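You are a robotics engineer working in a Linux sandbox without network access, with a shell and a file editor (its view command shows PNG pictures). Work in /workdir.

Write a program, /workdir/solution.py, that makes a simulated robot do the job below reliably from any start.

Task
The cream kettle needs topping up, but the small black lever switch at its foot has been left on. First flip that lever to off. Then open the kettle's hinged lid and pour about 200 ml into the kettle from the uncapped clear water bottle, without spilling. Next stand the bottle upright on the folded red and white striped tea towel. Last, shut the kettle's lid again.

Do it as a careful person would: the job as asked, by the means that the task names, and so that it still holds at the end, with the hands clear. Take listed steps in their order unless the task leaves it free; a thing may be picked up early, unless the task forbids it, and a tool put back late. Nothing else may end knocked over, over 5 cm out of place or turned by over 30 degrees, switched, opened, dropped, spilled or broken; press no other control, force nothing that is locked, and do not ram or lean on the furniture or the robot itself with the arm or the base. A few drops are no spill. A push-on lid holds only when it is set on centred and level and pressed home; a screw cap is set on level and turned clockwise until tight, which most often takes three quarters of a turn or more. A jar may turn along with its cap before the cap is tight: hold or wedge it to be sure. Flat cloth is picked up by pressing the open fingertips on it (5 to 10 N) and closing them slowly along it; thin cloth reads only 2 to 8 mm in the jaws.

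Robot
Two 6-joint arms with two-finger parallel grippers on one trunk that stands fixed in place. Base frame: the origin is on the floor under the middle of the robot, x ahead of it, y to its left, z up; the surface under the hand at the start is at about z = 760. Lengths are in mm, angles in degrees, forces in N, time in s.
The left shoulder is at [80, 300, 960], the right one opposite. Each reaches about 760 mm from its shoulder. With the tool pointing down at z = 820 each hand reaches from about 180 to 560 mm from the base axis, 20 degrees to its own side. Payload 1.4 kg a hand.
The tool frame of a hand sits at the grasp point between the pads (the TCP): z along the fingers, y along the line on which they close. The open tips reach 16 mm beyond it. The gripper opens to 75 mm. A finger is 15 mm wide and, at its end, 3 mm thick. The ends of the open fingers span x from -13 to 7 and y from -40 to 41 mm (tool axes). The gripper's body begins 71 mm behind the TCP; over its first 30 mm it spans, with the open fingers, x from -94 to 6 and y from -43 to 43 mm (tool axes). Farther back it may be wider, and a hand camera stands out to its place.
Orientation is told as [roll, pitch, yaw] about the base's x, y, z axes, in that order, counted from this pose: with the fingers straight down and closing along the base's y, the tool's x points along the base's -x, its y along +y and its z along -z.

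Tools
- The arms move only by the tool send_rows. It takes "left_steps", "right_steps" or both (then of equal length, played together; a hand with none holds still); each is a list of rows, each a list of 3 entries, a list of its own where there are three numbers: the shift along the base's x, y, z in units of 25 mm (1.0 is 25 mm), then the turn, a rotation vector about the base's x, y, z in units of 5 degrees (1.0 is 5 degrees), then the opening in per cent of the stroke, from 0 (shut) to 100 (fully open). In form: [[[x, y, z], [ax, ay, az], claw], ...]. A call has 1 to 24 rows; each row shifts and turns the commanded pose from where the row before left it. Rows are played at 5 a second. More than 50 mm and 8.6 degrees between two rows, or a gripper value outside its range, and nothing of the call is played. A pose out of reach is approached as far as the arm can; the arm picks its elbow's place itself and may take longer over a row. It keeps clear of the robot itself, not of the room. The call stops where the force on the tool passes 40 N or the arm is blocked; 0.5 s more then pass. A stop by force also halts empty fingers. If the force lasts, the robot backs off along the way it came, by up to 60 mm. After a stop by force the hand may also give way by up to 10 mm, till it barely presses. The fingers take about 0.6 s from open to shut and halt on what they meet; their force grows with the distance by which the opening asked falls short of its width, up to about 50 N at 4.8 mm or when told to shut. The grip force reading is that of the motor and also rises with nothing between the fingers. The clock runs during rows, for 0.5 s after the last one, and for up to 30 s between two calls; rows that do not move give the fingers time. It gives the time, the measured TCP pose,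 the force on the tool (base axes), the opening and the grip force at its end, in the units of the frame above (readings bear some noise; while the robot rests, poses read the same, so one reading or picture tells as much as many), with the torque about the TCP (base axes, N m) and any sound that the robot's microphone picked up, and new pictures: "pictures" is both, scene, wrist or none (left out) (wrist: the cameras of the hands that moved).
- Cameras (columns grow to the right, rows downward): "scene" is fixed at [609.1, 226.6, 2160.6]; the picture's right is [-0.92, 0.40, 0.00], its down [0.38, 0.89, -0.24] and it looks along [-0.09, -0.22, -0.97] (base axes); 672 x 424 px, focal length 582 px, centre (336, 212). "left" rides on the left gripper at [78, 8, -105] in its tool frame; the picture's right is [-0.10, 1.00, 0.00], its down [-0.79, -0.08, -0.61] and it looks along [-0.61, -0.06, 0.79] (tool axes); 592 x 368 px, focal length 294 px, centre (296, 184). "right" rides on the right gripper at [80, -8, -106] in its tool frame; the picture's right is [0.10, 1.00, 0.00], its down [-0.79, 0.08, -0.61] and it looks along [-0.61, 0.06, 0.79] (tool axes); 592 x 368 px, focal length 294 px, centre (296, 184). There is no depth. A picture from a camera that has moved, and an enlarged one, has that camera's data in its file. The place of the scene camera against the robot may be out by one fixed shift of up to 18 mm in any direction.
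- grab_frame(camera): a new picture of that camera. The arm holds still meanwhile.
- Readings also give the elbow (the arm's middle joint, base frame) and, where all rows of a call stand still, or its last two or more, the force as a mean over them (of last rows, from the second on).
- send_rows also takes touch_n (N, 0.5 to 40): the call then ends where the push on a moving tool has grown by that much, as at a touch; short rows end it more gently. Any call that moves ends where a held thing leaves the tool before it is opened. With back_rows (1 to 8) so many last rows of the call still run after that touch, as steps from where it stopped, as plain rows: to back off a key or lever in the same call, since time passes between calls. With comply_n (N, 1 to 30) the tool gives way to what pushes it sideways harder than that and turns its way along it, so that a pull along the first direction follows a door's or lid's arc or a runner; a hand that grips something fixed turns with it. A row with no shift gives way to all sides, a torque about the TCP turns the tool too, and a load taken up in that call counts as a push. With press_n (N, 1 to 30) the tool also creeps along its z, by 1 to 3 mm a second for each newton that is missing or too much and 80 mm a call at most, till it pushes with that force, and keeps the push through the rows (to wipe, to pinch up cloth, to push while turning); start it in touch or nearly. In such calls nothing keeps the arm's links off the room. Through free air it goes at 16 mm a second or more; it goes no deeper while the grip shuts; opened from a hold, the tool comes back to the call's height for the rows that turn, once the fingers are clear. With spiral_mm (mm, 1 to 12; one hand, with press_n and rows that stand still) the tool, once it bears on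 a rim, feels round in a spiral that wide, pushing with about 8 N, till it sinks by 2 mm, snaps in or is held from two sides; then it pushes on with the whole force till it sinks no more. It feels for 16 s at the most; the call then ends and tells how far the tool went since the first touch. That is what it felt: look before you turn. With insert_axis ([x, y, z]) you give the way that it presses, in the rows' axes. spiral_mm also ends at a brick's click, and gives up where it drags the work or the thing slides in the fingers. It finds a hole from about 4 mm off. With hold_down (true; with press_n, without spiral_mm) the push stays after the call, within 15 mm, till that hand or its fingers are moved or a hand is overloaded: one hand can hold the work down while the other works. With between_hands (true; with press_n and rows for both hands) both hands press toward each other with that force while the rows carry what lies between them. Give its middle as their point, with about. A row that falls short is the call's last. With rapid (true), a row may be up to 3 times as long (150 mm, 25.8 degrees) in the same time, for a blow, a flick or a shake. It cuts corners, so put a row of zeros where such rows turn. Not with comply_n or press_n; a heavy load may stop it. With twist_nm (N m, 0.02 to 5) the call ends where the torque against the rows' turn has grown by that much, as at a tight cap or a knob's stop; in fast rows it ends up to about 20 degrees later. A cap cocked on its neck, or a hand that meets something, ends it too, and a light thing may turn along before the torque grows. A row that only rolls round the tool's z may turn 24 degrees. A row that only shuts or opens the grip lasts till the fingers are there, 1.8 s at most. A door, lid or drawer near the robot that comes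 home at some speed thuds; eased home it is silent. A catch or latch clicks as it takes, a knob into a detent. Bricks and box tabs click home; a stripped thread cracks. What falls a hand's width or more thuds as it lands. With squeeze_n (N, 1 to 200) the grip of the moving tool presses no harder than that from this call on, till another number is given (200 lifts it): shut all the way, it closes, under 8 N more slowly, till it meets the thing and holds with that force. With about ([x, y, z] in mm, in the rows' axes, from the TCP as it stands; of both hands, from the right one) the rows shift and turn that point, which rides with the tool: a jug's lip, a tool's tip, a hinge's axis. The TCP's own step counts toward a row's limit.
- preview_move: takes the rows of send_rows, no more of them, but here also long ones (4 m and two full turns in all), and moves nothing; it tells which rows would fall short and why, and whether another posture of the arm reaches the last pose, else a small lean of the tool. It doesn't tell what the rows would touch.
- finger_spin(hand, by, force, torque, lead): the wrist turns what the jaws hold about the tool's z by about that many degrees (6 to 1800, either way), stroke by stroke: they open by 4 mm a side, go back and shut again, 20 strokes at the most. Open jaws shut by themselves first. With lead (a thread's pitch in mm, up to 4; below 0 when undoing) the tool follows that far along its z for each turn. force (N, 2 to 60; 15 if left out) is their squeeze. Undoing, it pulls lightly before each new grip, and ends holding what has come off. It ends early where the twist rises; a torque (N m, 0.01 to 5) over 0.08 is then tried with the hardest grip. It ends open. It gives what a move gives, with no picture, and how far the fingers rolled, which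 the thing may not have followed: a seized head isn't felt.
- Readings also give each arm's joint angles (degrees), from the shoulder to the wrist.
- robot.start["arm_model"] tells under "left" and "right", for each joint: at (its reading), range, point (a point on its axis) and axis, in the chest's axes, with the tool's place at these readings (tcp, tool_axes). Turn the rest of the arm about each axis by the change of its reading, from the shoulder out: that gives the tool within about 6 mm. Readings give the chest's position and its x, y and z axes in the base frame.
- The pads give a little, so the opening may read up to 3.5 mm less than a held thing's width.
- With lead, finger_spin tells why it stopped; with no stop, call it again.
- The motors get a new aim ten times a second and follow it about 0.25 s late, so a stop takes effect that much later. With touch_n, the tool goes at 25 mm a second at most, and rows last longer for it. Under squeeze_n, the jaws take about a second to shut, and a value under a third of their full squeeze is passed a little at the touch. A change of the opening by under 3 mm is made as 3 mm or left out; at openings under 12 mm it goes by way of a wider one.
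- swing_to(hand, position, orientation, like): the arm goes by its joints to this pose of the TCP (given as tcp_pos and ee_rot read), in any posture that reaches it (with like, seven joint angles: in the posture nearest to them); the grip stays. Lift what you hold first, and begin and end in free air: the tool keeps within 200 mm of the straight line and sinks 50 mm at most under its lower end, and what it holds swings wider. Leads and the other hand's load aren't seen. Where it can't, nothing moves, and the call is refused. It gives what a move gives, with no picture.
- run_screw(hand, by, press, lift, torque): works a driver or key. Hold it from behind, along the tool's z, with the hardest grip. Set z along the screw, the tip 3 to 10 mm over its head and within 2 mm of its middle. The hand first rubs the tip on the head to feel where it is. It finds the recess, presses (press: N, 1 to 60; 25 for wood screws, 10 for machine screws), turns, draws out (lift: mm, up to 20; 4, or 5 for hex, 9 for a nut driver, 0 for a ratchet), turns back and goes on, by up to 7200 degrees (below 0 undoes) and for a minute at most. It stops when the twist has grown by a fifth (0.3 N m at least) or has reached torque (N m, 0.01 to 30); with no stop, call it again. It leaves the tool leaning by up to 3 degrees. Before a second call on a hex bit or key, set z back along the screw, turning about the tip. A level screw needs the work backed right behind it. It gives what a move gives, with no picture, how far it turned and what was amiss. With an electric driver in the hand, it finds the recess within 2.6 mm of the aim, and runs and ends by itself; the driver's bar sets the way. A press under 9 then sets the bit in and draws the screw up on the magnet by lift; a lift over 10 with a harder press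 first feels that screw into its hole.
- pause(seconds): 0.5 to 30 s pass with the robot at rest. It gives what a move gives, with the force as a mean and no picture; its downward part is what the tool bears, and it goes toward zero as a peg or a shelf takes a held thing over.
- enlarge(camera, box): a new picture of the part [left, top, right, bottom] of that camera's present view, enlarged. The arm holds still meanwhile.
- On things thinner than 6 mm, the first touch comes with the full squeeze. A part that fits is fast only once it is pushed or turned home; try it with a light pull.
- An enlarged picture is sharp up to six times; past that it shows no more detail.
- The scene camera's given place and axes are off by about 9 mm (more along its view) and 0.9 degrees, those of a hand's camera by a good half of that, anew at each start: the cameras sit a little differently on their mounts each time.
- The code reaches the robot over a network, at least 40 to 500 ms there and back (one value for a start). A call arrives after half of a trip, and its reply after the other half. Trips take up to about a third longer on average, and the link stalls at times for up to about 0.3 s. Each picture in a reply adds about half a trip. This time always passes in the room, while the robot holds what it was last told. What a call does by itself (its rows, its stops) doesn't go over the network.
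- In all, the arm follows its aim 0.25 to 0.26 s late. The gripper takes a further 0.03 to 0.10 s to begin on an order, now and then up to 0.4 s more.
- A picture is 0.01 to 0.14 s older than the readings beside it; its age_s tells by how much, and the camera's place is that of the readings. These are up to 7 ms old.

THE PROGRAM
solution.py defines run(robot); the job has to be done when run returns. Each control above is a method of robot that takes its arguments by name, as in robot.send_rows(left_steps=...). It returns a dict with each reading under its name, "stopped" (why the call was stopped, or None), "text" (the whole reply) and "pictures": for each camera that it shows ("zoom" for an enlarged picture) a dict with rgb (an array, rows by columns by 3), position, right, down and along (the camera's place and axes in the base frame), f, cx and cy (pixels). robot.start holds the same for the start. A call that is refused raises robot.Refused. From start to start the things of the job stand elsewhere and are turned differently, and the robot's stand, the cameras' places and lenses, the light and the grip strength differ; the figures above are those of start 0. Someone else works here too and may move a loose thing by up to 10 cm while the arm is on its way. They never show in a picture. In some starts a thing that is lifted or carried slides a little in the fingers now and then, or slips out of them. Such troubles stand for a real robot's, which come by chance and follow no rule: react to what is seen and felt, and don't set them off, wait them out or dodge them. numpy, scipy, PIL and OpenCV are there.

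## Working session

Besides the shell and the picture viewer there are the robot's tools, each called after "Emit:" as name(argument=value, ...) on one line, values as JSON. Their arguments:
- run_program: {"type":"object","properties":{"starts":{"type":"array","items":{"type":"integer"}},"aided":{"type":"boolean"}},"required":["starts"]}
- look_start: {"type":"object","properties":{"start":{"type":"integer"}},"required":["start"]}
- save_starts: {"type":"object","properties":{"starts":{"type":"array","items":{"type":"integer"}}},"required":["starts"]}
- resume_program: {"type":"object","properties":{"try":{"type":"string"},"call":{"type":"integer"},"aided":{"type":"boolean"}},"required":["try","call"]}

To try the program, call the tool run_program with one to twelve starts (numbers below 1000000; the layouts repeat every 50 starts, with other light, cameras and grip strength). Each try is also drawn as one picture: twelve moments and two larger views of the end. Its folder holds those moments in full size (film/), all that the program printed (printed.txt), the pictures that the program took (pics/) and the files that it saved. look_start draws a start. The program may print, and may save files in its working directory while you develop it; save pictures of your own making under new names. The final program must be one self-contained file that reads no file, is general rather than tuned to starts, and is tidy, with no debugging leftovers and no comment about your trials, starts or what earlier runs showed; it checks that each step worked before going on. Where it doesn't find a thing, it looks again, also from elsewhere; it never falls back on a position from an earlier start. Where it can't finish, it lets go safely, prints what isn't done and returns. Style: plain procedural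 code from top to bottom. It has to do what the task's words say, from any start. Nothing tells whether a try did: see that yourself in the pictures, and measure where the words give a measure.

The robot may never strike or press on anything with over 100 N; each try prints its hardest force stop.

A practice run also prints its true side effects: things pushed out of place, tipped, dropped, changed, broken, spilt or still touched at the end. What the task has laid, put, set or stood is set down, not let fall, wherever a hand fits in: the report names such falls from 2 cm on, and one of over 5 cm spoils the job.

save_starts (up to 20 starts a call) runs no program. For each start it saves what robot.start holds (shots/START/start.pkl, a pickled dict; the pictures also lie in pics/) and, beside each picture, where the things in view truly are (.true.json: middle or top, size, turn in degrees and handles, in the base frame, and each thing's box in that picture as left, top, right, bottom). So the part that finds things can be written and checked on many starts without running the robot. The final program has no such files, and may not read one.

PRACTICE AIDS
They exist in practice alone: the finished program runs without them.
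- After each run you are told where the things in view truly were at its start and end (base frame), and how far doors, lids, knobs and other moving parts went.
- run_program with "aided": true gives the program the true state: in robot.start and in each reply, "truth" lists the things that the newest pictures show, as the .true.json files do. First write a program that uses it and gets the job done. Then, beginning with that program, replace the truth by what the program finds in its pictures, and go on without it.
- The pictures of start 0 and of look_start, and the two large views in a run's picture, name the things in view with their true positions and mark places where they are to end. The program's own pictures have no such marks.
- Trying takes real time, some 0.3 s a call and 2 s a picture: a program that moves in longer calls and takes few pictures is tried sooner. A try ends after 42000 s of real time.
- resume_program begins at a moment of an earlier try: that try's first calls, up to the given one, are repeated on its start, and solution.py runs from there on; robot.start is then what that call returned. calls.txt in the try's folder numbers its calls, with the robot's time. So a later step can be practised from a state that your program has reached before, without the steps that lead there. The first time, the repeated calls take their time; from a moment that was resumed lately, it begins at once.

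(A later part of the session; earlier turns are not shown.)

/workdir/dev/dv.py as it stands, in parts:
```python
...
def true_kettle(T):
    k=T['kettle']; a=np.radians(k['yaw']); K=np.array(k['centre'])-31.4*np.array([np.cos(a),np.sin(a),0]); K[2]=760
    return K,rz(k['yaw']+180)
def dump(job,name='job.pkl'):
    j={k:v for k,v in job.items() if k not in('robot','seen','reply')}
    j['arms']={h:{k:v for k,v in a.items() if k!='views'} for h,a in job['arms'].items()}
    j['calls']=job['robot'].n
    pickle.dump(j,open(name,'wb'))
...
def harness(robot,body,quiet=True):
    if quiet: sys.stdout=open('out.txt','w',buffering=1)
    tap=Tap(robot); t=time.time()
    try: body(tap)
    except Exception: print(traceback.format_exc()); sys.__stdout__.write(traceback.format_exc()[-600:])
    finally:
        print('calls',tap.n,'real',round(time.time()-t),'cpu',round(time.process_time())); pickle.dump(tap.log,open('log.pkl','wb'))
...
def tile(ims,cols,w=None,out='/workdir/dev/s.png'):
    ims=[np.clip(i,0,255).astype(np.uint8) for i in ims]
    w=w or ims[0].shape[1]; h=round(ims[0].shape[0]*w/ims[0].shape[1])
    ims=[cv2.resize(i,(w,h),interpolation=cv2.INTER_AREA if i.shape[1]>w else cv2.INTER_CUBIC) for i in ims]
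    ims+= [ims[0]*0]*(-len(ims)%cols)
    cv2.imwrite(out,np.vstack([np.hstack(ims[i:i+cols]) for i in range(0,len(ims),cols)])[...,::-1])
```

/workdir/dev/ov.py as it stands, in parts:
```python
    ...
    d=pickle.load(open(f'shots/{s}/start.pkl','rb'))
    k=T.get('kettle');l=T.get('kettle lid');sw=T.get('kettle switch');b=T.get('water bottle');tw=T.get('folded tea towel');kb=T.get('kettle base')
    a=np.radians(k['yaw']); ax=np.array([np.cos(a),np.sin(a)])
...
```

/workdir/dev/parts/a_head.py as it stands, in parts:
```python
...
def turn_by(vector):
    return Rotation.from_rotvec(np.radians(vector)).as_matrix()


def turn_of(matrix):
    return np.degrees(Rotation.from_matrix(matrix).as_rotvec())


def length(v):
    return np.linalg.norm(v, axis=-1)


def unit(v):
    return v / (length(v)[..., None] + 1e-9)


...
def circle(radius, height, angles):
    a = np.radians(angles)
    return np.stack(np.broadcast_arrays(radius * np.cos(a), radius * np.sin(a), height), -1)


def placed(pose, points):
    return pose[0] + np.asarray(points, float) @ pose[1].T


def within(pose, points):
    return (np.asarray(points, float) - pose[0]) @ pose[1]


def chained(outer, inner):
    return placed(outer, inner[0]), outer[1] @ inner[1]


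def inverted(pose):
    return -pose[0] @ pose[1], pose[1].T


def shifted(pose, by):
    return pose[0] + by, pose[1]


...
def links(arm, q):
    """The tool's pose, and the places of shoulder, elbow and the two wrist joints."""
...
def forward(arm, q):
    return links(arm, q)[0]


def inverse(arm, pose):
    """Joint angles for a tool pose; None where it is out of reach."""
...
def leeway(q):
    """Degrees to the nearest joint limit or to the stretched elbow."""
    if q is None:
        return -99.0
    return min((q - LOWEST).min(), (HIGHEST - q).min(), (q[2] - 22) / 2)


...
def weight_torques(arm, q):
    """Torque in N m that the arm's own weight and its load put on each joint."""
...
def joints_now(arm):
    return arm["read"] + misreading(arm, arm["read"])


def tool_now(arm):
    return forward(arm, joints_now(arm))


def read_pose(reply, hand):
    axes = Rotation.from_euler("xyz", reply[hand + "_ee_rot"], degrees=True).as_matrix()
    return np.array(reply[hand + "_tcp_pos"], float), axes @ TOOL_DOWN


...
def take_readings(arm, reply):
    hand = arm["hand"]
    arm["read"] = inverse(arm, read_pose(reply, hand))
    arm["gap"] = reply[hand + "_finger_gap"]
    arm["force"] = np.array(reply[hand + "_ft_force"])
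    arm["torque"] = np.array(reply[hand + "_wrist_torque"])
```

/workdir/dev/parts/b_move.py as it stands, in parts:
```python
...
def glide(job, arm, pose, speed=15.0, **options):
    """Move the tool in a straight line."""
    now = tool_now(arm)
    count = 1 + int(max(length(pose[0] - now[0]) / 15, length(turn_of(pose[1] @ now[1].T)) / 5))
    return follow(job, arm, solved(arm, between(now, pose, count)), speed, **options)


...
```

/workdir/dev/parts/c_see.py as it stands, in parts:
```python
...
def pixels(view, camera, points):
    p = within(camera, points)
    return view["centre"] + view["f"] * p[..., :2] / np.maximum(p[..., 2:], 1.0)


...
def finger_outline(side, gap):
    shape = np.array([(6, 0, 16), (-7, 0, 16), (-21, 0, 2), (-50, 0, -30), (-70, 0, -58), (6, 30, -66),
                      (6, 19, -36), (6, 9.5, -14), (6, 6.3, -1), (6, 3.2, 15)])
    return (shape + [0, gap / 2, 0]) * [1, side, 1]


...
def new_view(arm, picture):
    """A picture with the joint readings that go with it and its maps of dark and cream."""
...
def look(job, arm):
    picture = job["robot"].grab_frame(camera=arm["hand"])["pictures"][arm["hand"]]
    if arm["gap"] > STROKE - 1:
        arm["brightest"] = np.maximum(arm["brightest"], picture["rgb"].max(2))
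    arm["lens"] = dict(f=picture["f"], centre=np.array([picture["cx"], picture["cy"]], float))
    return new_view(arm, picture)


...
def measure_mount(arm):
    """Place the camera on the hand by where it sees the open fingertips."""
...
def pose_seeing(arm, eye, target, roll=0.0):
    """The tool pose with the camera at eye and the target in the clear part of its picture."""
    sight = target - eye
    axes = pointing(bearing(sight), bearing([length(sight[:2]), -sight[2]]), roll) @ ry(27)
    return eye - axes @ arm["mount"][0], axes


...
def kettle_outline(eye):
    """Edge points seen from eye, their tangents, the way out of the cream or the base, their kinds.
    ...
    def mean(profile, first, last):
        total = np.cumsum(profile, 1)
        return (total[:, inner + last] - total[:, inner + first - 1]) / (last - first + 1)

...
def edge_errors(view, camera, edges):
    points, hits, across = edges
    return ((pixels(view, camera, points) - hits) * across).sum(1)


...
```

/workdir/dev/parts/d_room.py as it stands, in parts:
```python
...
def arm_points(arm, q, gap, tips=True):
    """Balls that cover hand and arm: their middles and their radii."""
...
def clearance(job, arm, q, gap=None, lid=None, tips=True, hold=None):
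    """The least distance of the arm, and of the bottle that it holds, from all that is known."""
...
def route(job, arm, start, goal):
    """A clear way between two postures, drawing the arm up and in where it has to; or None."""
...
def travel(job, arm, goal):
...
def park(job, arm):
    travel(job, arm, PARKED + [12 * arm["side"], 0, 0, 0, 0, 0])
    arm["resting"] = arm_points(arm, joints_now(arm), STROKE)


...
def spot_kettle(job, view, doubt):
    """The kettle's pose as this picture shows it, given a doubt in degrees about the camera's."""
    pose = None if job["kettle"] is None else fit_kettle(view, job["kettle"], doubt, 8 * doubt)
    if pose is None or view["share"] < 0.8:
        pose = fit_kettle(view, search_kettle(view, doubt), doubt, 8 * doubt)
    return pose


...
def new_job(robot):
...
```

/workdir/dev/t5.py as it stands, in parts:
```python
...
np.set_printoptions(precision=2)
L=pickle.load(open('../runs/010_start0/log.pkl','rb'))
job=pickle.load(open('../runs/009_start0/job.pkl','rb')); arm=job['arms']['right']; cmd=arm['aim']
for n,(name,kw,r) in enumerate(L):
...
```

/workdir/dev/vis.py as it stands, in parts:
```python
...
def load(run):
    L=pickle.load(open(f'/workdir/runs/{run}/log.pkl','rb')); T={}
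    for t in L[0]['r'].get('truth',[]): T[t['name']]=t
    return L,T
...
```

View /workdir/dev/s.png

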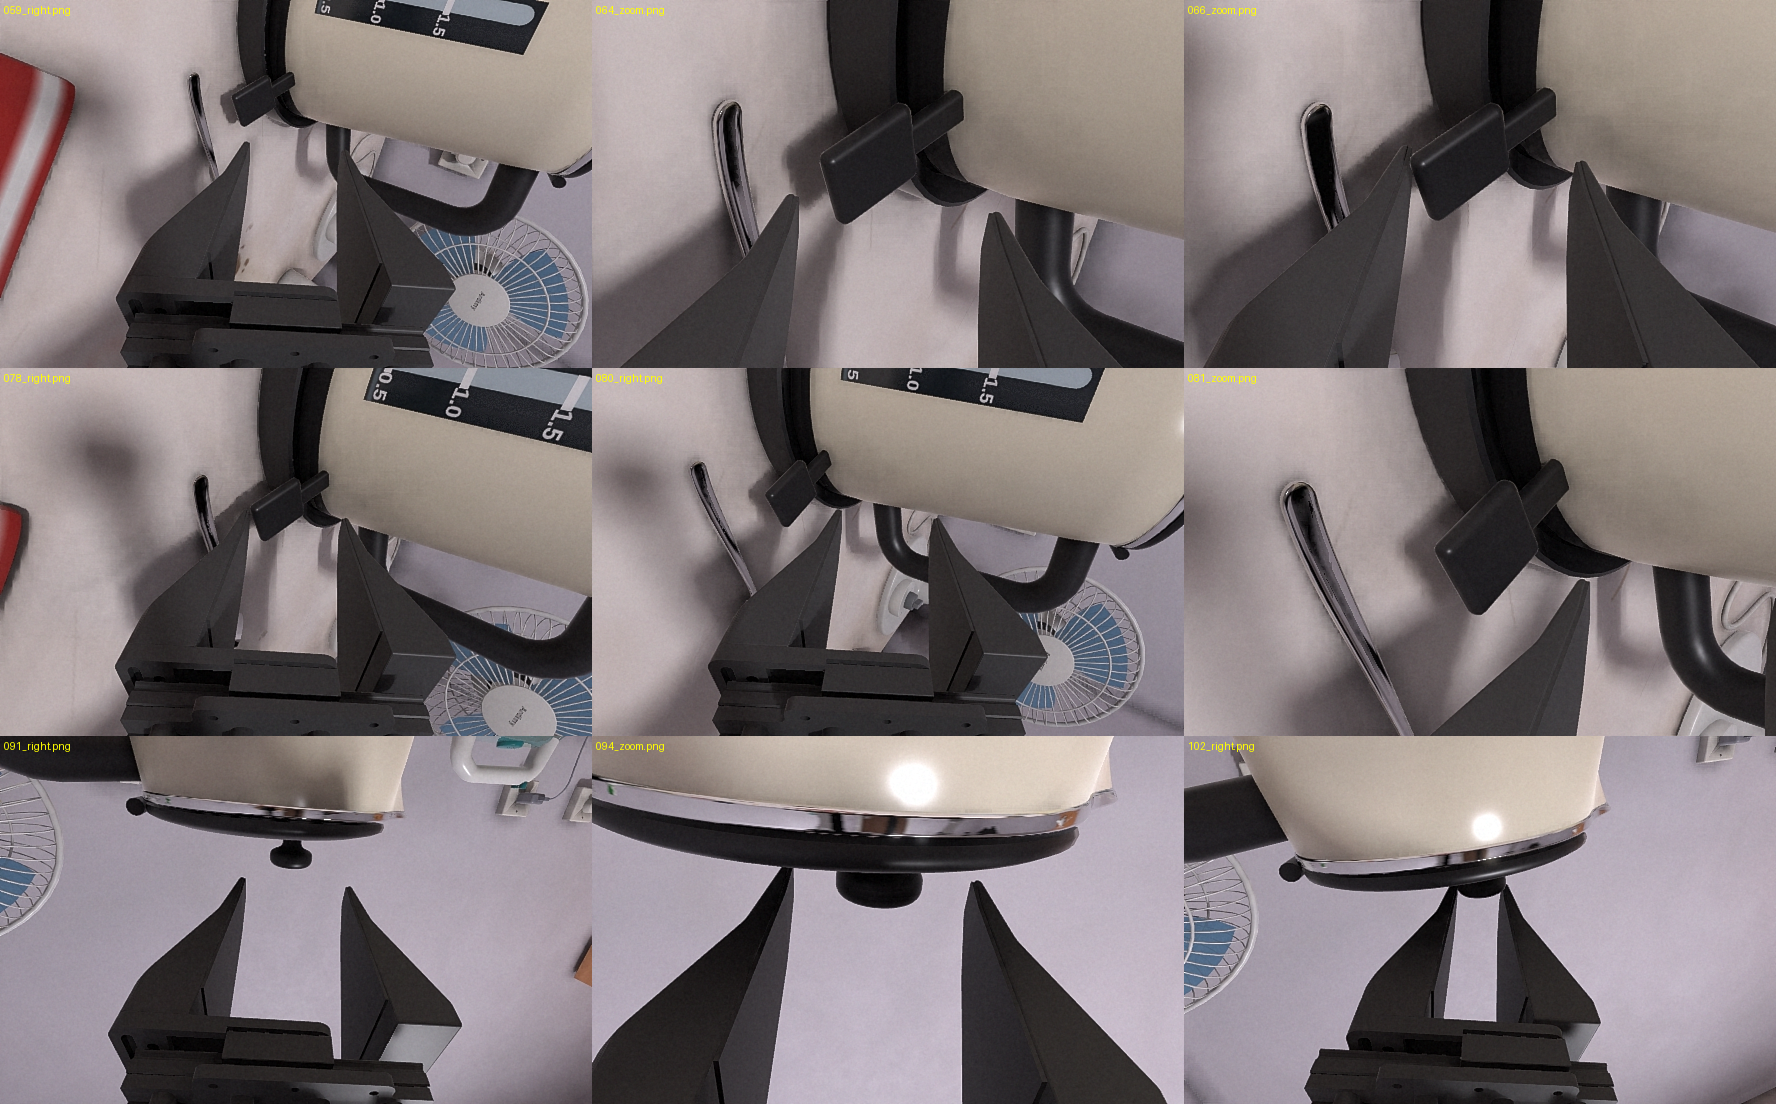

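```bash
cd /workdir/dev; cat >> dv.py <<'EOF'
def replay(run,jobfile):
    """yield (n, job, arm, view, reply) for each wrist picture of a logged run"""
    L=pickle.load(open(f'/workdir/runs/{run}/log.pkl','rb')); job=pickle.load(open(jobfile if '/' in jobfile else f'/workdir/runs/{run}/{jobfile}','rb'))
    job['truth']={}
    for n,(name,kw,r) in enumerate(L):
        for t in r.get('truth',[]): job['truth'][t['name']]=t
        if 'left_tcp_pos' in r:
            for a in job['arms'].values(): take_readings(a,r)
        if name in('grab_frame','enlarge') and kw['camera'] in SIDES:
            arm=job['arms'][kw['camera']]; yield n,job,arm,new_view(arm,list(r['pictures'].values())[0]),r
def dots(im,uv,col=(0,255,0),r=1.2):
    for u in np.reshape(uv,(-1,2)): cv2.circle(im,tuple(int(x) for x in np.round((np.clip(u,-99,3000)-.5)*16)),int(r*16),col,-1,cv2.LINE_AA,4)
    return im
def lines(im,uv,col=(0,255,0),closed=True):
    cv2.polylines(im,[np.round((np.clip(uv,-999,3000)-.5)*16).astype(np.int32)],closed,col,1,cv2.LINE_AA,4); return im
EOF
cat > t6.py <<'EOF'
from dv import *
ims=[]
for n,job,arm,v,r in replay('010_start0','../runs/009_start0/job.pkl'):
    if n not in (7,9,19,22,32,39): continue
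    im=v['rgb'].astype(np.uint8); cam=chained(inverted(job['kettle']),v['camera'])
    dots(im,pixels(v,cam,kettle_outline(cam[0])[0]))
    a=job['truth']['kettle switch']['now']
    for z in(3.5,-3.5): lines(im,pixels(v,cam,(np.array([(24,-13,z),(57,-13,z),(57,13,z),(24,13,z)])@ry(a).T+LEVER_PIVOT)@rz(120).T),(255,255,0))
    lines(im,pixels(v,cam,KNOB+circle(12,0,np.arange(0,360,20))),(255,255,0))
    for s in(-1,1): lines(im,pixels(v,arm['mount'],finger_outline(s,arm['gap'])),(0,255,255))
    ims.append(im)
tile(ims,2,800)
EOF
python3 t6.py
```

```text
(no output)
```

View /workdir/dev/s.png

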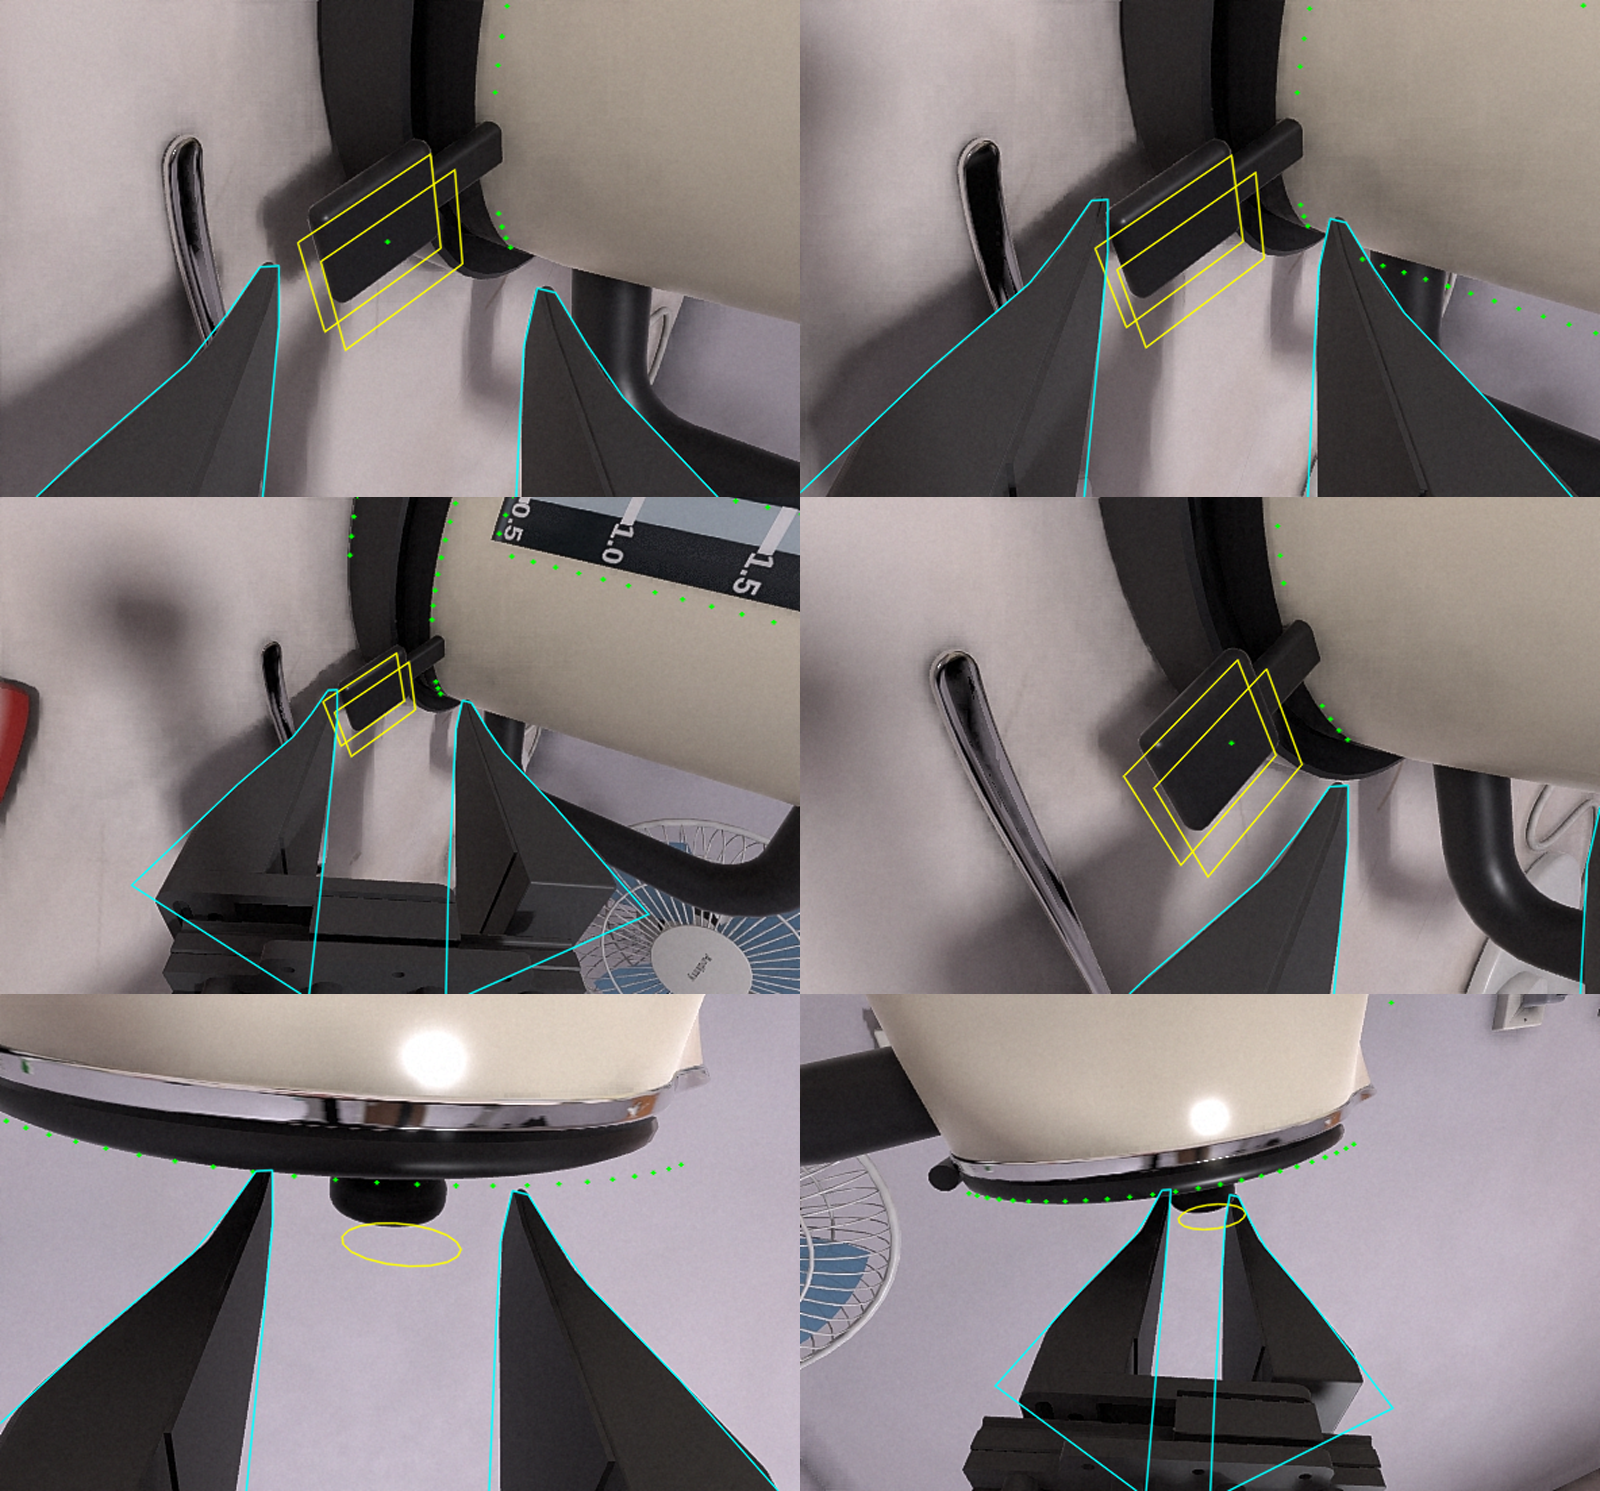

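```bash
cd /workdir/dev; cat > ../solution.py <<'EOF'
import sys; sys.path.insert(0,'/workdir/dev')
from dv import *
def body(robot):
    job=new_job(robot)
    job['kettle']=true_kettle(robot.truth); job['bottle']=np.r_[robot.truth['water bottle']['centre'][:2],760.]
    rng=np.random.default_rng(1)
    for arm in job['arms'].values():
        glide(job,arm,shifted(tool_now(arm),115*UP),40); park(job,arm)
    for arm in job['arms'].values():
        n=0
        while n<30:
            eye=np.r_[arm['root'][:2],0]+circle(rng.uniform(130,560),rng.uniform(880,1250),rng.uniform(-60,60))
            tg=placed(job['kettle'],[0,0,110])+rng.normal(0,15,3)
            q=inverse(arm,pose_seeing(arm,eye,tg,rng.uniform(-95,95)))
            if leeway(q)<5 or not 240<length(eye-tg)<520: continue
            hand=arm_points(arm,q,STROKE)[0][:-6]
            if hand[:,1].min()<job['kettle'][0][1]-270 or hand[:,1].max()>400 or clearance(job,arm,q)<45: continue
            if route(job,arm,joints_now(arm),q) is None: continue
            travel(job,arm,q); look(job,arm); n+=1
        measure_mount(arm); park(job,arm)
    dump(job)
def run(robot): harness(robot,body)
EOF
```

```text
(no output)
```

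Emit:
run_program(starts=[0,9], aided=true)

```text
start 0: the program ran to its end; ended at 310 s after 143 calls; force stops 0; side effects: none; picture: runs/011_start0/film.png
truly, at the start (base frame, mm): kettle switch middle [604.0, -165.0, 789.0], turned to 14.0 degrees (shut 0.0, open 14.0); kettle lid middle [701.0, -113.0, 975.0], turned to -0.0 degrees (shut 0.0, open 82.0); water bottle middle [534.0, 203.0, 866.0], turned 98.0 degrees; kettle middle [700.0, -141.0, 874.0], turned -90.0 degrees; folded tea towel middle [405.0, -193.0, 768.0], turned -27.0 degrees; lid middle [450.0, -350.0, 766.0], turned -90.0 degrees; lid middle [400.0, -500.0, 913.0], turned -90.0 degrees; coffee jar middle [400.0, -500.0, 841.0], turned -90.0 degrees; dial middle [530.0, -450.0, 808.0], turned to 0.0 degrees (shut 0.0, open 355.0); kitchen timer middle [530.0, -450.0, 777.0], turned -90.0 degrees; teaspoon middle [590.0, -220.0, 767.0], turned -78.0 degrees; sponge middle [640.0, -510.0, 776.0]; kettle base middle [700.0, -110.0, 771.0], turned -90.0 degrees; mobile phone middle [625.0, 575.0, 765.0], turned 76.0 degrees; table ironing board middle [765.0, 250.0, 768.0], turned -90.0 degrees; creased handkerchief middle [768.0, 247.0, 777.0], its own corners [[626.0, 385.0, 778.0], [628.0, 126.0, 780.0], [893.0, 120.0, 777.0], [891.0, 379.0, 781.0]], 100% lying open
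truly, at the end (base frame, mm): kettle switch middle [604.0, -165.0, 789.0], turned to 14.0 degrees (shut 0.0, open 14.0); kettle lid middle [701.0, -113.0, 975.0], turned to -0.0 degrees (shut 0.0, open 82.0); water bottle middle [534.0, 203.0, 866.0], turned 98.0 degrees; kettle middle [700.0, -141.0, 874.0], turned -90.0 degrees; folded tea towel middle [405.0, -193.0, 768.0], turned -27.0 degrees; lid middle [400.0, -500.0, 913.0], turned -90.0 degrees; coffee jar middle [400.0, -500.0, 841.0], turned -90.0 degrees; lid middle [450.0, -350.0, 766.0], turned -90.0 degrees; dial middle [530.0, -450.0, 808.0], turned to 0.0 degrees (shut 0.0, open 355.0); kitchen timer middle [530.0, -450.0, 777.0], turned -90.0 degrees
truly, parts that move: kettle switch turns from 0 (shut) to 14 (open) degrees: 14 at the start, 14 to 14 on the way, 14 at the end; kettle lid turns from 0 (shut) to 82 (open) degrees: -0 at the start, -0 to -0 on the way, -0 at the end; dial turns from 0 (shut) to 355 (open) degrees: 0 at the start, 0 to 0 on the way, 0 at the end; spray bottle trigger turns from 0 (shut) to 20 (open) degrees: -0 at the start, -0 to -0 on the way, -0 at the end; desk fan vanes turns from 0 (shut) to 180 (open) degrees: 0 at the start, 0 to 0 on the way, 0 at the end; desk fan speed dial turns from 0 (shut) to 120 (open) degrees: 0 at the start, 0 to 0 on the way, 0 at the end

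start 9: the program ran to its end; ended at 366 s after 152 calls; force stops 0; side effects: none; picture: runs/011_start9/film.png
truly, at the start (base frame, mm): kettle switch middle [504.0, -165.0, 789.0], turned to 14.0 degrees (shut 0.0, open 14.0); kettle lid middle [601.0, -113.0, 975.0], turned to -0.0 degrees (shut 0.0, open 82.0); water bottle middle [352.0, 111.0, 866.0], turned 155.0 degrees; kettle middle [600.0, -141.0, 874.0], turned -90.0 degrees; folded tea towel middle [323.0, -99.0, 768.0], turned -78.0 degrees; lid middle [350.0, -350.0, 766.0], turned -90.0 degrees; teaspoon middle [490.0, -220.0, 767.0], turned -78.0 degrees; dial middle [430.0, -450.0, 808.0], turned to 0.0 degrees (shut 0.0, open 355.0); kitchen timer middle [430.0, -450.0, 777.0], turned -90.0 degrees; lid middle [300.0, -500.0, 913.0], turned -90.0 degrees; sponge middle [540.0, -510.0, 776.0]; creased handkerchief middle [668.0, 247.0, 777.0], its own corners [[526.0, 385.0, 778.0], [528.0, 126.0, 780.0], [793.0, 120.0, 777.0], [791.0, 379.0, 781.0]], 100% lying open; table ironing board middle [665.0, 250.0, 768.0], turned -90.0 degrees; kettle base middle [600.0, -110.0, 771.0], turned -90.0 degrees; mobile phone middle [525.0, 575.0, 765.0], turned 76.0 degrees; spray bottle trigger middle [664.0, -474.0, 985.0], turned to -0.0 degrees (shut 0.0, open 20.0)
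truly, at the end (base frame, mm): kettle switch middle [504.0, -165.0, 789.0], turned to 14.0 degrees (shut 0.0, open 14.0); kettle lid middle [601.0, -113.0, 975.0], turned to -0.0 degrees (shut 0.0, open 82.0); water bottle middle [352.0, 111.0, 866.0], turned 155.0 degrees; kettle middle [600.0, -141.0, 874.0], turned -90.0 degrees; folded tea towel middle [323.0, -99.0, 768.0], turned -78.0 degrees; lid middle [300.0, -500.0, 913.0], turned -90.0 degrees; coffee jar middle [300.0, -500.0, 841.0], turned -90.0 degrees; lid middle [350.0, -350.0, 766.0], turned -90.0 degrees; dial middle [430.0, -450.0, 808.0], turned to 0.0 degrees (shut 0.0, open 355.0); kitchen timer middle [430.0, -450.0, 777.0], turned -90.0 degrees; teaspoon middle [490.0, -220.0, 767.0], turned -78.0 degrees; spray bottle trigger middle [664.0, -474.0, 985.0], turned to -0.0 degrees (shut 0.0, open 20.0); sponge middle [540.0, -510.0, 776.0]
truly, parts that move: kettle switch turns from 0 (shut) to 14 (open) degrees: 14 at the start, 14 to 14 on the way, 14 at the end; kettle lid turns from 0 (shut) to 82 (open) degrees: -0 at the start, -0 to -0 on the way, -0 at the end; dial turns from 0 (shut) to 355 (open) degrees: 0 at the start, 0 to 0 on the way, 0 at the end; spray bottle trigger turns from 0 (shut) to 20 (open) degrees: -0 at the start, -0 to -0 on the way, -0 at the end; desk fan speed dial turns from 0 (shut) to 120 (open) degrees: 0 at the start, 0 to 0 on the way, 0 at the end; desk fan vanes turns from 0 (shut) to 180 (open) degrees: 0 at the start, 0 to 0 on the way, 0 at the end
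```

```bash
cd /workdir/dev; cat > t7.py <<'EOF'
from dv import *
ALL={}
for run in ('011_start0','011_start9'):
    for n,job,arm,v,r in replay(run,'job.pkl'):
        pose=spot_kettle(job,v,5)
        rec=dict(n=n,read=v['read'],f=v['f'],centre=v['centre'],ok=pose is not None,share=v.get('share',0))
        if pose is not None: rec.update(edges=v['edges'],cam=chained(inverted(pose),v['camera']))
        ALL.setdefault((run,arm['hand']),dict(arm=arm,K=job['kettle'],views=[]))['views'].append(rec)
for k,d in ALL.items():
    print(k,' '.join(f"{v['n']}:{len(v['edges'][0]) if v['ok'] else '-'}/{v['share']:.2f}" for v in d['views']))
    a=d['arm']; d['arm']={x:a[x] for x in('root','load','mount','side','hand')}
pickle.dump(ALL,open('cal2.pkl','wb'))
EOF
python3 t7.py; cat > t8.py <<'EOF'
from dv import *
np.set_printoptions(precision=2)
ALL=pickle.load(open('cal2.pkl','rb'))
for k,d in ALL.items():
    arm=d['arm']; V=[v for v in d['views'] if v['ok'] and v['share']>.7]
    for v in V: v['g']=weight_torques(arm,v['read'])
    for mode in ('','g','gb','gs','gl','gt','gbst'):
        def cam(v,x):
            q=v['read']; g=v['g']; dq=x[:6].copy()
            if 'g' in mode: dq+=x[9:15]*g
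            if 'b' in mode: dq+=x[15:21]*np.tanh(g/.05)
            if 's' in mode: dq+=x[21:27]*(q-[0,0,90,50,0,0])/100
            p,R=forward(arm,q+dq)
            if 'l' in mode:
                _,(sh,el,w,pa)=links(arm,q+dq); p=p+unit(el-sh)*x[27]+unit(w-el)*x[28]+unit(pa-w)*x[29]
            if 't' in mode: p=p+R@x[30:33]
            return chained((p,R),(arm['mount'][0],arm['mount'][1]@turn_by(x[6:9])))
        def errs(x):
            K=(d['K'][0]+x[33:36],d['K'][1]@rz(x[36]))
            return [edge_errors(v,chained(inverted(K),cam(v,x)),v['edges'])[::2] for v in V]
        x=least_squares(lambda x:np.r_[np.concatenate(errs(x))/3,x[:6]/3,x[6:9]/.5,x[9:27],x[27:33]/5,x[33:]/.3],np.zeros(37)).x
        e=np.array([np.sqrt((a**2).mean()) for a in errs(x)])
        print(k[0][4:],k[1][0],mode.ljust(4),f'rms {np.sqrt((e**2).mean()):.2f} max {e.max():.2f}','off',x[:6].round(1),'sk',x[6:9].round(1),*[x[a:b].round(2) for m,a,b in(('g',10,14),('b',16,21),('s',21,27),('l',27,30),('t',30,33)) if m in mode])
EOF
python3 t8.py
```

```text
('011_start0', 'left') 7:132/0.85 10:148/0.98 12:151/0.95 14:125/0.83 16:122/0.84 18:112/0.82 21:131/0.84 23:135/0.85 25:132/0.90 27:110/0.79 30:113/0.89 32:104/0.83 34:130/0.95 37:103/0.86 40:129/0.85 42:153/0.96 44:148/0.94 47:134/0.94 50:139/0.86 52:148/0.93 54:94/0.88 56:87/0.78 58:147/0.96 60:140/0.87 62:124/0.93 64:130/0.80 66:120/0.92 68:151/0.94 70:142/0.90 73:131/0.89
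('011_start0', 'right') 76:-/0.39 78:81/0.84 80:138/0.87 83:88/0.77 86:124/0.81 89:110/0.88 91:114/0.84 93:83/0.76 95:105/0.85 97:107/0.80 99:121/0.90 101:116/0.90 103:119/0.92 105:119/0.92 107:103/0.80 110:128/0.99 112:79/0.76 114:123/0.92 117:120/0.95 119:124/0.91 121:84/0.72 123:117/0.93 127:103/0.89 129:110/0.79 131:101/0.92 133:-/0.57 136:128/0.94 138:66/0.87 140:106/0.83 142:91/0.84
('011_start9', 'left') 7:145/0.92 9:148/0.93 13:97/0.80 15:109/0.85 17:153/0.97 21:79/0.65 24:128/0.90 27:-/0.72 29:56/0.75 31:104/0.72 35:125/0.89 37:144/0.89 39:104/0.86 41:100/0.88 45:75/0.87 47:132/0.82 49:117/0.73 51:64/0.88 54:145/0.91 56:83/0.69 59:136/0.94 61:138/0.89 63:135/0.83 66:98/0.72 68:150/0.96 70:117/0.84 72:143/0.95 74:120/0.91 76:141/0.96 78:107/0.82
('011_start9', 'right') 82:85/0.76 84:108/0.96 87:-/0.57 90:98/0.92 92:111/1.00 94:110/0.91 96:114/0.85 98:107/0.98 101:84/0.70 103:115/0.86 105:104/0.86 107:115/0.81 109:119/0.88 111:120/0.95 114:89/0.88 117:107/0.88 120:91/0.77 122:110/0.86 125:104/0.87 128:127/0.87 131:116/0.82 133:105/0.87 136:115/0.97 139:75/0.75 141:110/0.87 143:109/0.89 145:98/0.82 147:104/0.86 149:149/0.96 151:122/0.96
start0 l      rms 0.99 max 2.05 off [ 0.8 -0.1  0.3  0.7 -1.3 -6.6] sk [-0.   0.2 -0.1]
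start0 l g    rms 0.87 max 1.95 off [ 0.8 -1.   0.8  0.5 -1.3 -6.8] sk [-0.   0.2  0. ] [ 0.05  0.01  0.07 -0.02]
start0 l gb   rms 0.86 max 1.92 off [ 0.8 -0.9  0.7  0.5 -1.3 -6.8] sk [-0.   0.2  0.1] [0.05 0.01 0.07 0.04] [-0.1   0.08  0.05 -0.02  0.14]
start0 l gs   rms 0.82 max 1.48 off [ 1.1 -1.1  1.7  0.1 -1.4 -6.9] sk [-0.   0.2  0.2] [ 0.03 -0.04  0.08 -0.56] [ 0.6   0.28 -0.17 -0.03 -0.04 -0.36]
start0 l gl   rms 0.86 max 2.01 off [ 0.8 -0.7  0.5  0.5 -1.4 -6.9] sk [-0.   0.2  0.1] [ 0.04  0.01  0.09 -0.07] [-0.68 -0.54 -0.18]
start0 l gt   rms 0.84 max 1.51 off [ 0.8 -0.7  0.6  0.6 -1.4 -6.6] sk [ 0.1  0.3 -0. ] [ 0.04  0.03 -0.   -0.19] [-0.34 -0.08 -1.67]
start0 l gbst rms 0.81 max 1.43 off [ 0.9 -0.7  1.3 -0.  -1.5 -6.7] sk [0.  0.3 0. ] [ 0.04 -0.05  0.15 -0.42] [-0.08  0.15 -0.   -0.05 -0.17] [ 0.21 -0.34 -0.31  0.01 -0.04 -0.64] [-0.08 -0.74 -1.72]
start0 r      rms 1.25 max 1.98 off [ 0.9 -0.2  0.3 -0.8 -2.   0.1] sk [-0.   0.1 -0.1]
start0 r g    rms 0.97 max 1.71 off [ 1.1 -1.6  0.7 -0.7 -2.2  0.1] sk [ 0.2  0.1 -0.1] [0.09 0.01 0.24 1.07]
start0 r gb   rms 0.95 max 1.60 off [ 1.1 -1.6  0.7 -0.7 -2.2  0.1] sk [ 0.2  0.1 -0. ] [0.09 0.01 0.25 0.74] [-0.17  0.08 -0.12  0.11  0.26]
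start0 r gs   rms 0.94 max 1.58 off [ 0.9 -2.4  1.2 -0.7 -2.2  0.3] sk [ 0.2  0.1 -0.2] [ 0.16 -0.04  0.15  0.54] [ 0.47 -0.51  0.37  0.27 -0.17 -0.23]
start0 r gl   rms 0.96 max 1.56 off [ 1.  -1.7  1.  -0.8 -2.2 -0. ] sk [0.2 0.  0. ] [ 0.1  -0.03  0.31  1.01] [ 1.46 -0.25  0.73]
start0 r gt   rms 0.93 max 1.64 off [ 1.  -1.4  0.4 -0.8 -2.3 -0. ] sk [0.4 0.  0. ] [0.08 0.05 0.09 0.68] [-0.91  0.36 -2.18]
start0 r gbst rms 0.90 max 1.52 off [ 1.  -1.7  0.8 -0.7 -2.3 -0.1] sk [0.4 0.  0. ] [ 0.16 -0.02  0.19  0.6 ] [-0.19  0.09 -0.13  0.1   0.55] [ 0.04 -0.76  0.22  0.26  0.13  0.66] [-1.    0.39 -1.96]
start9 l      rms 21.15 max 95.29 off [ 0.6  0.4 -1.9  1.7 -1.4  1.9] sk [ 0.1  0.2 -0.1]
start9 l g    rms 20.38 max 95.85 off [  0.5  -0.5 -11.1   3.3  -0.8  -0. ] sk [-0.1 -0.9  0.8] [ 0.04  1.71 -2.    1.31]
start9 l gb   rms 20.15 max 94.04 off [ 0.5 -0.4 -9.8  2.8 -0.8 -1.1] sk [ 0.1 -1.2  1.6] [ 0.04  1.62 -1.53  0.46] [-0.04 -1.09  0.31  0.4   3.26]
start9 l gs   rms 19.13 max 85.70 off [  0.4   9.2 -16.1   2.6  -1.2  -0.9] sk [-0.1 -1.   1.4] [-1.32  2.31 -0.34 -0.97] [ -0.72  15.01  -2.59  -2.09  -1.39 -12.21]
start9 l gl   rms 20.33 max 95.51 off [  0.5   3.1 -15.3   4.3  -0.8   0.2] sk [-0.1 -0.7  0.5] [-0.11  1.96 -2.61  1.36] [-6.3  -1.87 -8.4 ]
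start9 l gt   rms 20.31 max 95.81 off [  0.6   2.7 -13.5   4.8  -1.    1.6] sk [-1.6  0.1  0.2] [-0.13  1.84 -3.31 -0.51] [12.35 -2.76 -8.81]
start9 l gbst rms 18.97 max 85.87 off [ -1.4  15.6 -20.7   2.1  -1.4   1.1] sk [-1.4  0.4  0.5] [-1.6   2.63  0.25 -2.6 ] [ 1.73 -2.3   0.23  0.29 -3.94] [ -5.95  13.35  -3.58  -0.45  -1.26 -15.94] [ 13.31  -5.69 -20.7 ]
start9 r      rms 1.42 max 2.23 off [-1.5  0.5 -0.3  2.8  2.2  1.3] sk [ 0.6 -0.4  0.7]
start9 r g    rms 0.98 max 1.89 off [-1.6  2.2 -1.3  2.6  2.4  1.7] sk [ 0.4 -0.2  0.2] [-0.11  0.07 -0.17 -1.34]
start9 r gb   rms 0.96 max 2.06 off [-1.6  2.2 -1.3  2.4  2.3  1.8] sk [ 0.4 -0.2  0.2] [-0.12  0.08 -0.22 -0.94] [ 0.24 -0.14  0.25 -0.18  0.05]
start9 r gs   rms 0.85 max 1.76 off [-1.4  2.6 -1.3  2.1  2.3  1.7] sk [ 0.4 -0.2  0.2] [-0.1   0.    0.41 -0.52] [-1.23 -0.87 -0.55  0.06 -0.02  0.04]
start9 r gl   rms 0.90 max 1.80 off [-1.6  0.7  0.5  2.   2.3  1.3] sk [ 0.4 -0.4  0.5] [-0.06 -0.12  0.61 -1.38] [ 2.04 -1.43  7.1 ]
start9 r gt   rms 0.84 max 1.70 off [-1.6  1.2 -0.9  2.6  2.3  2. ] sk [ 0.5 -0.1  0. ] [-0.07  0.02  0.38 -0.27] [-1.47 -0.38  4.8 ]
start9 r gbst rms 0.81 max 1.69 off [-1.4  1.4 -0.9  2.   2.3  2. ] sk [ 0.5 -0.1  0. ] [-0.06 -0.01  0.7  -0.38] [ 0.15 -0.1   0.2   0.03 -0.46] [-0.74 -0.32 -0.08  0.32 -0.24 -0.29] [-1.   -0.52  3.51]
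```

```bash
cd /workdir/dev; cat > t8.py <<'EOF'
from dv import *
np.set_printoptions(precision=2)
ALL=pickle.load(open('cal2.pkl','rb'))
for k,d in ALL.items():
    L=pickle.load(open(f'../runs/{k[0]}/log.pkl','rb'))
    arm=d['arm']; V=[v for v in d['views'] if v['ok'] and v['share']>.7]
    V=[v for v in V if length(placed(d['K'],v['cam'][0])-chained(forward(arm,v['read']),arm['mount'])[0])<70]
    for v in V:
        v['g']=weight_torques(arm,v['read']); h=k[1]
        prev=[r for nm,kw,r in L[:v['n']] if 'left_tcp_pos' in r][-2]; v['w']=np.clip((v['read']-inverse(arm,read_pose(prev,h)))/2,-1,1)
    for mode in ('gt','gtw','tS','gtS','gtSw'):
        def cam(v,x):
            q=v['read']; g=v['g']; dq=x[:6].copy()
            if 'g' in mode: dq+=x[9:15]*g
            if 'w' in mode: dq+=x[15:21]*v['w']
            if 'S' in mode: dq+=x[21:27]*np.sin(np.radians(q))+x[37:43]*np.cos(np.radians(q))
            p,R=forward(arm,q+dq)
            if 't' in mode: p=p+R@x[30:33]
            return chained((p,R),(arm['mount'][0],arm['mount'][1]@turn_by(x[6:9])))
        def errs(x):
            K=(d['K'][0]+x[33:36],d['K'][1]@rz(x[36]))
            return [edge_errors(v,chained(inverted(K),cam(v,x)),v['edges'])[::2] for v in V]
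        x=least_squares(lambda x:np.r_[np.concatenate(errs(x))/3,x[:6]/3,x[6:9]/.5,x[9:27]/.7,x[27:33]/3,x[33:37]/.3,x[37:]/.7],np.zeros(43)).x
        e=np.array([np.sqrt((a**2).mean()) for a in errs(x)])
        print(k[0][4:],k[1][0],len(V),mode.ljust(4),f'rms {np.sqrt((e**2).mean()):.2f} max {e.max():.2f}','off',x[:6].round(1),'sk',x[6:9].round(1),*[x[a:b].round(2) for m,a,b in(('g',10,14),('w',15,21),('S',21,27),('S',37,43),('t',30,33)) if m in mode])
EOF
python3 t8.py
```

```text
start0 l 30 gt   rms 0.84 max 1.52 off [ 0.8 -0.8  0.6  0.6 -1.4 -6.6] sk [ 0.1  0.3 -0. ] [ 0.04  0.03  0.   -0.18] [-0.35 -0.08 -1.62]
start0 l 30 gtw  rms 0.65 max 1.06 off [ 0.8 -0.9  0.6  0.3 -1.3 -6.6] sk [0.1 0.3 0. ] [0.06 0.01 0.25 0.5 ] [-0.12 -0.06 -0.01  0.02 -0.03 -0.04] [ 0.11 -0.44 -1.66]
start0 l 30 tS   rms 0.82 max 1.48 off [ 1.1 -0.7  0.8  0.4 -1.5 -6.7] sk [0.  0.3 0. ] [ 0.34  0.28  0.02 -0.02  0.36 -0.27] [-0.12  0.28  0.15  0.09  0.12 -0.05] [ 0.   -0.46 -1.76]
start0 l 30 gtS  rms 0.81 max 1.47 off [ 1.1 -0.8  1.   0.4 -1.6 -6.7] sk [-0.   0.3  0. ] [ 0.02 -0.01 -0.03 -0.31] [ 0.32  0.13  0.01 -0.05  0.23 -0.27] [-0.04  0.24  0.16  0.03  0.11 -0.07] [ 0.19 -0.49 -1.54]
start0 l 30 gtSw rms 0.61 max 0.99 off [ 1.1 -1.1  1.1  0.  -1.5 -6.3] sk [0.  0.4 0.2] [0.04 0.02 0.3  0.18] [-0.14 -0.03  0.01  0.01 -0.04  0.06] [ 0.33  0.04 -0.05 -0.09  0.   -0.19] [-0.02  0.14  0.14 -0.21 -0.05 -0.57] [ 0.34 -1.21 -1.36]
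start0 r 28 gt   rms 0.93 max 1.65 off [ 1.  -1.4  0.4 -0.8 -2.3 -0. ] sk [ 0.4  0.  -0. ] [0.08 0.05 0.08 0.66] [-0.91  0.33 -2.17]
start0 r 28 gtw  rms 0.74 max 1.23 off [ 0.9 -1.   0.2 -0.8 -2.2 -0.1] sk [0.4 0.  0. ] [0.07 0.04 0.14 0.5 ] [-0.11 -0.04 -0.01  0.   -0.03 -0.01] [-0.49  0.02 -2.97]
start0 r 28 tS   rms 0.96 max 1.77 off [ 0.8 -1.   1.2 -1.3 -2.1 -0. ] sk [0.2 0.  0. ] [ 0.07  0.31 -0.21  0.02 -0.17 -0.18] [ 0.22  0.29  0.27  0.17 -0.12  0.08] [-0.41  0.1  -2.78]
start0 r 28 gtS  rms 0.87 max 1.53 off [ 1.  -2.8  0.8 -0.7 -2.3 -0.2] sk [ 0.4  0.  -0. ] [0.23 0.08 0.25 0.16] [-0.09 -0.77 -0.26  0.1  -0.46  0.06] [ 0.12  0.26 -0.28 -0.77  0.03  0.14] [-1.29  0.41 -1.84]
start0 r 28 gtSw rms 0.65 max 0.95 off [ 1.2 -1.6  0.7 -0.5 -2.1 -0.4] sk [ 0.3  0.  -0. ] [ 0.15  0.06  0.04 -0.02] [-0.12 -0.06 -0.01 -0.01 -0.03 -0.06] [ 0.02 -0.71 -0.17 -0.28 -0.22  0.17] [-0.31 -0.16  0.11 -0.56  0.05  0.23] [-0.48  0.19 -2.27]
start9 l 24 gt   rms 1.04 max 1.88 off [ 0.1  0.3 -0.6 -0.1 -0.8  3.5] sk [0.  0.2 0.3] [ 0.01  0.14 -0.25 -0.26] [-1.66 -0.8  -1.96]
start9 l 24 gtw  rms 0.71 max 1.75 off [ 0.2  0.1 -0.8 -0.1 -0.8  3.6] sk [0.1 0.2 0.3] [ 0.03  0.18 -0.24 -0.1 ] [-0.14 -0.06 -0.01 -0.03 -0.02  0.01] [-1.69 -1.06 -2.15]
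start9 l 24 tS   rms 1.04 max 2.19 off [-0.1  0.3  0.3 -0.8 -0.8  3.7] sk [0.1 0.2 0.3] [-0.23  0.06  0.02  0.29  0.14  0.43] [ 0.16  0.11 -0.02  0.13 -0.02 -0.24] [-1.64 -0.53 -2.56]
start9 l 24 gtS  rms 0.99 max 1.88 off [ 0.   0.1 -1.2  0.  -0.8  3.7] sk [0.1 0.2 0.3] [ 0.04  0.27 -0.47  0.06] [ 0.03 -0.27  0.18  0.01  0.43  0.54] [ 0.21  0.01 -0.07 -0.47 -0.04 -0.21] [-1.91 -1.01 -2.86]
start9 l 24 gtSw rms 0.65 max 1.48 off [ 0.2  0.3 -1.   0.2 -0.6  3.8] sk [0.1 0.1 0.3] [ 0.01  0.2  -0.5  -0.22] [-0.16 -0.04 -0.   -0.02 -0.01  0.09] [ 0.14 -0.21  0.02 -0.32  0.08 -0.14] [ 0.03  0.14  0.34  0.22 -0.27 -0.34] [-2.26 -1.09 -2.3 ]
start9 r 28 gt   rms 0.84 max 1.70 off [-1.6  1.2 -0.9  2.6  2.3  2. ] sk [ 0.5 -0.1  0. ] [-0.07  0.02  0.35 -0.3 ] [-1.37 -0.35  4.62]
start9 r 28 gtw  rms 0.67 max 1.23 off [-1.6  1.3 -0.9  2.6  2.3  2. ] sk [ 0.7 -0.2 -0.1] [-0.06  0.01  0.3  -0.06] [-0.09 -0.08 -0.03 -0.06  0.03  0.05] [-2.52  0.45  3.95]
start9 r 28 tS   rms 0.79 max 1.72 off [-1.6  1.3 -1.1  2.9  2.1  2.1] sk [ 0.5 -0.1  0. ] [-0.44 -1.46  0.04 -0.4   0.29  0.05] [ 0.18  0.44  0.45 -0.15  0.14 -0.07] [-1.26 -0.15  1.51]
start9 r 28 gtS  rms 0.76 max 1.69 off [-1.6  1.4 -1.9  2.7  2.2  2.1] sk [ 0.5 -0.1 -0. ] [-0.1   0.18  0.27 -0.26] [-0.53 -0.23 -0.12 -0.2  -0.02  0.2 ] [ 0.31  0.78  0.26 -0.58  0.02  0.02] [-1.   -0.02  1.89]
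start9 r 28 gtSw rms 0.61 max 1.19 off [-1.4  1.2 -0.7  2.3  2.1  1.9] sk [ 0.7 -0.2 -0.1] [-0.09  0.02  0.38 -0.27] [-0.1  -0.08 -0.04 -0.08  0.02 -0.12] [-0.21 -0.26  0.01 -0.14 -0.    0.41] [-0.15  0.48  0.36 -0.25  0.18 -0.02] [-2.51  0.55  2.83]
```

```bash
cd /workdir/dev; cat > t6.py <<'EOF'
from dv import *
ims=[]
for n,job,arm,v,r in replay('010_start0','../runs/009_start0/job.pkl'):
    if n not in (7,27,32): continue
    K=true_kettle(job['truth'])
    q=v['read']; g=weight_torques(arm,q); p,R=forward(arm,q+[0.9,-1,.2,-.8,-2.2,-.1]+g*[0,.07,.04,.14,.5,0]); 
    c2=chained((p+R@[-.5,0,-3],R),(arm['mount'][0],arm['mount'][1]@turn_by([.4,0,0])))
    print(n,q,g,'old cam in K',within(job['kettle'],v['camera'][0]),'new',within(K,c2[0]),turn_of(c2[1]@v['camera'][1].T), arm['mount'][0])
    im=v['rgb'].astype(np.uint8); cam=chained(inverted(K),c2)
    dots(im,pixels(v,cam,kettle_outline(cam[0])[0]))
    a=job['truth']['kettle switch']['now']
    for z in(3.5,-3.5): lines(im,pixels(v,cam,(np.array([(24,-13,z),(57,-13,z),(57,13,z),(24,13,z)])@ry(a).T+LEVER_PIVOT)@rz(120).T),(255,255,0))
    lines(im,pixels(v,cam,KNOB+circle(12,0,np.arange(0,360,20))),(255,255,0))
    ims.append(im)
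tile(ims,3,592)
print(pickle.load(open('cal2.pkl','rb'))[('011_start0','right')]['arm']['mount'][0])
EOF
python3 t6.py
```

```text
7 [  7.9  40.8 118.9 -34.9   3.5  90.3] [ 0.   9.9  4.4  1.5 -0.1 -0.1] old cam in K [  2.7 231.2 109.6] new [ -0.8 233.8 115.8] [ 0.9 -0.3 -0.2] [  80.7   -7.3 -110.9]
27 [ 17.8  30.4  88.9 -14.6  -0.9   1.8] [ 0.  11.   6.7  1.7  0.  -0. ] old cam in K [-39.5 171.3 203.5] new [-40.7 176.8 207.7] [ 0.8  0.1 -0.2] [  80.7   -7.3 -110.9]
32 [ 17.2  41.7  73.8 -10.8  -0.4   1.9] [ 0.  12.4  6.8  1.7  0.  -0. ] old cam in K [-30.  126.3 188.3] new [-30.7 131.6 193.1] [ 0.8  0.1 -0.2] [  80.7   -7.3 -110.9]
[  80.6   -7.3 -110.7]
```

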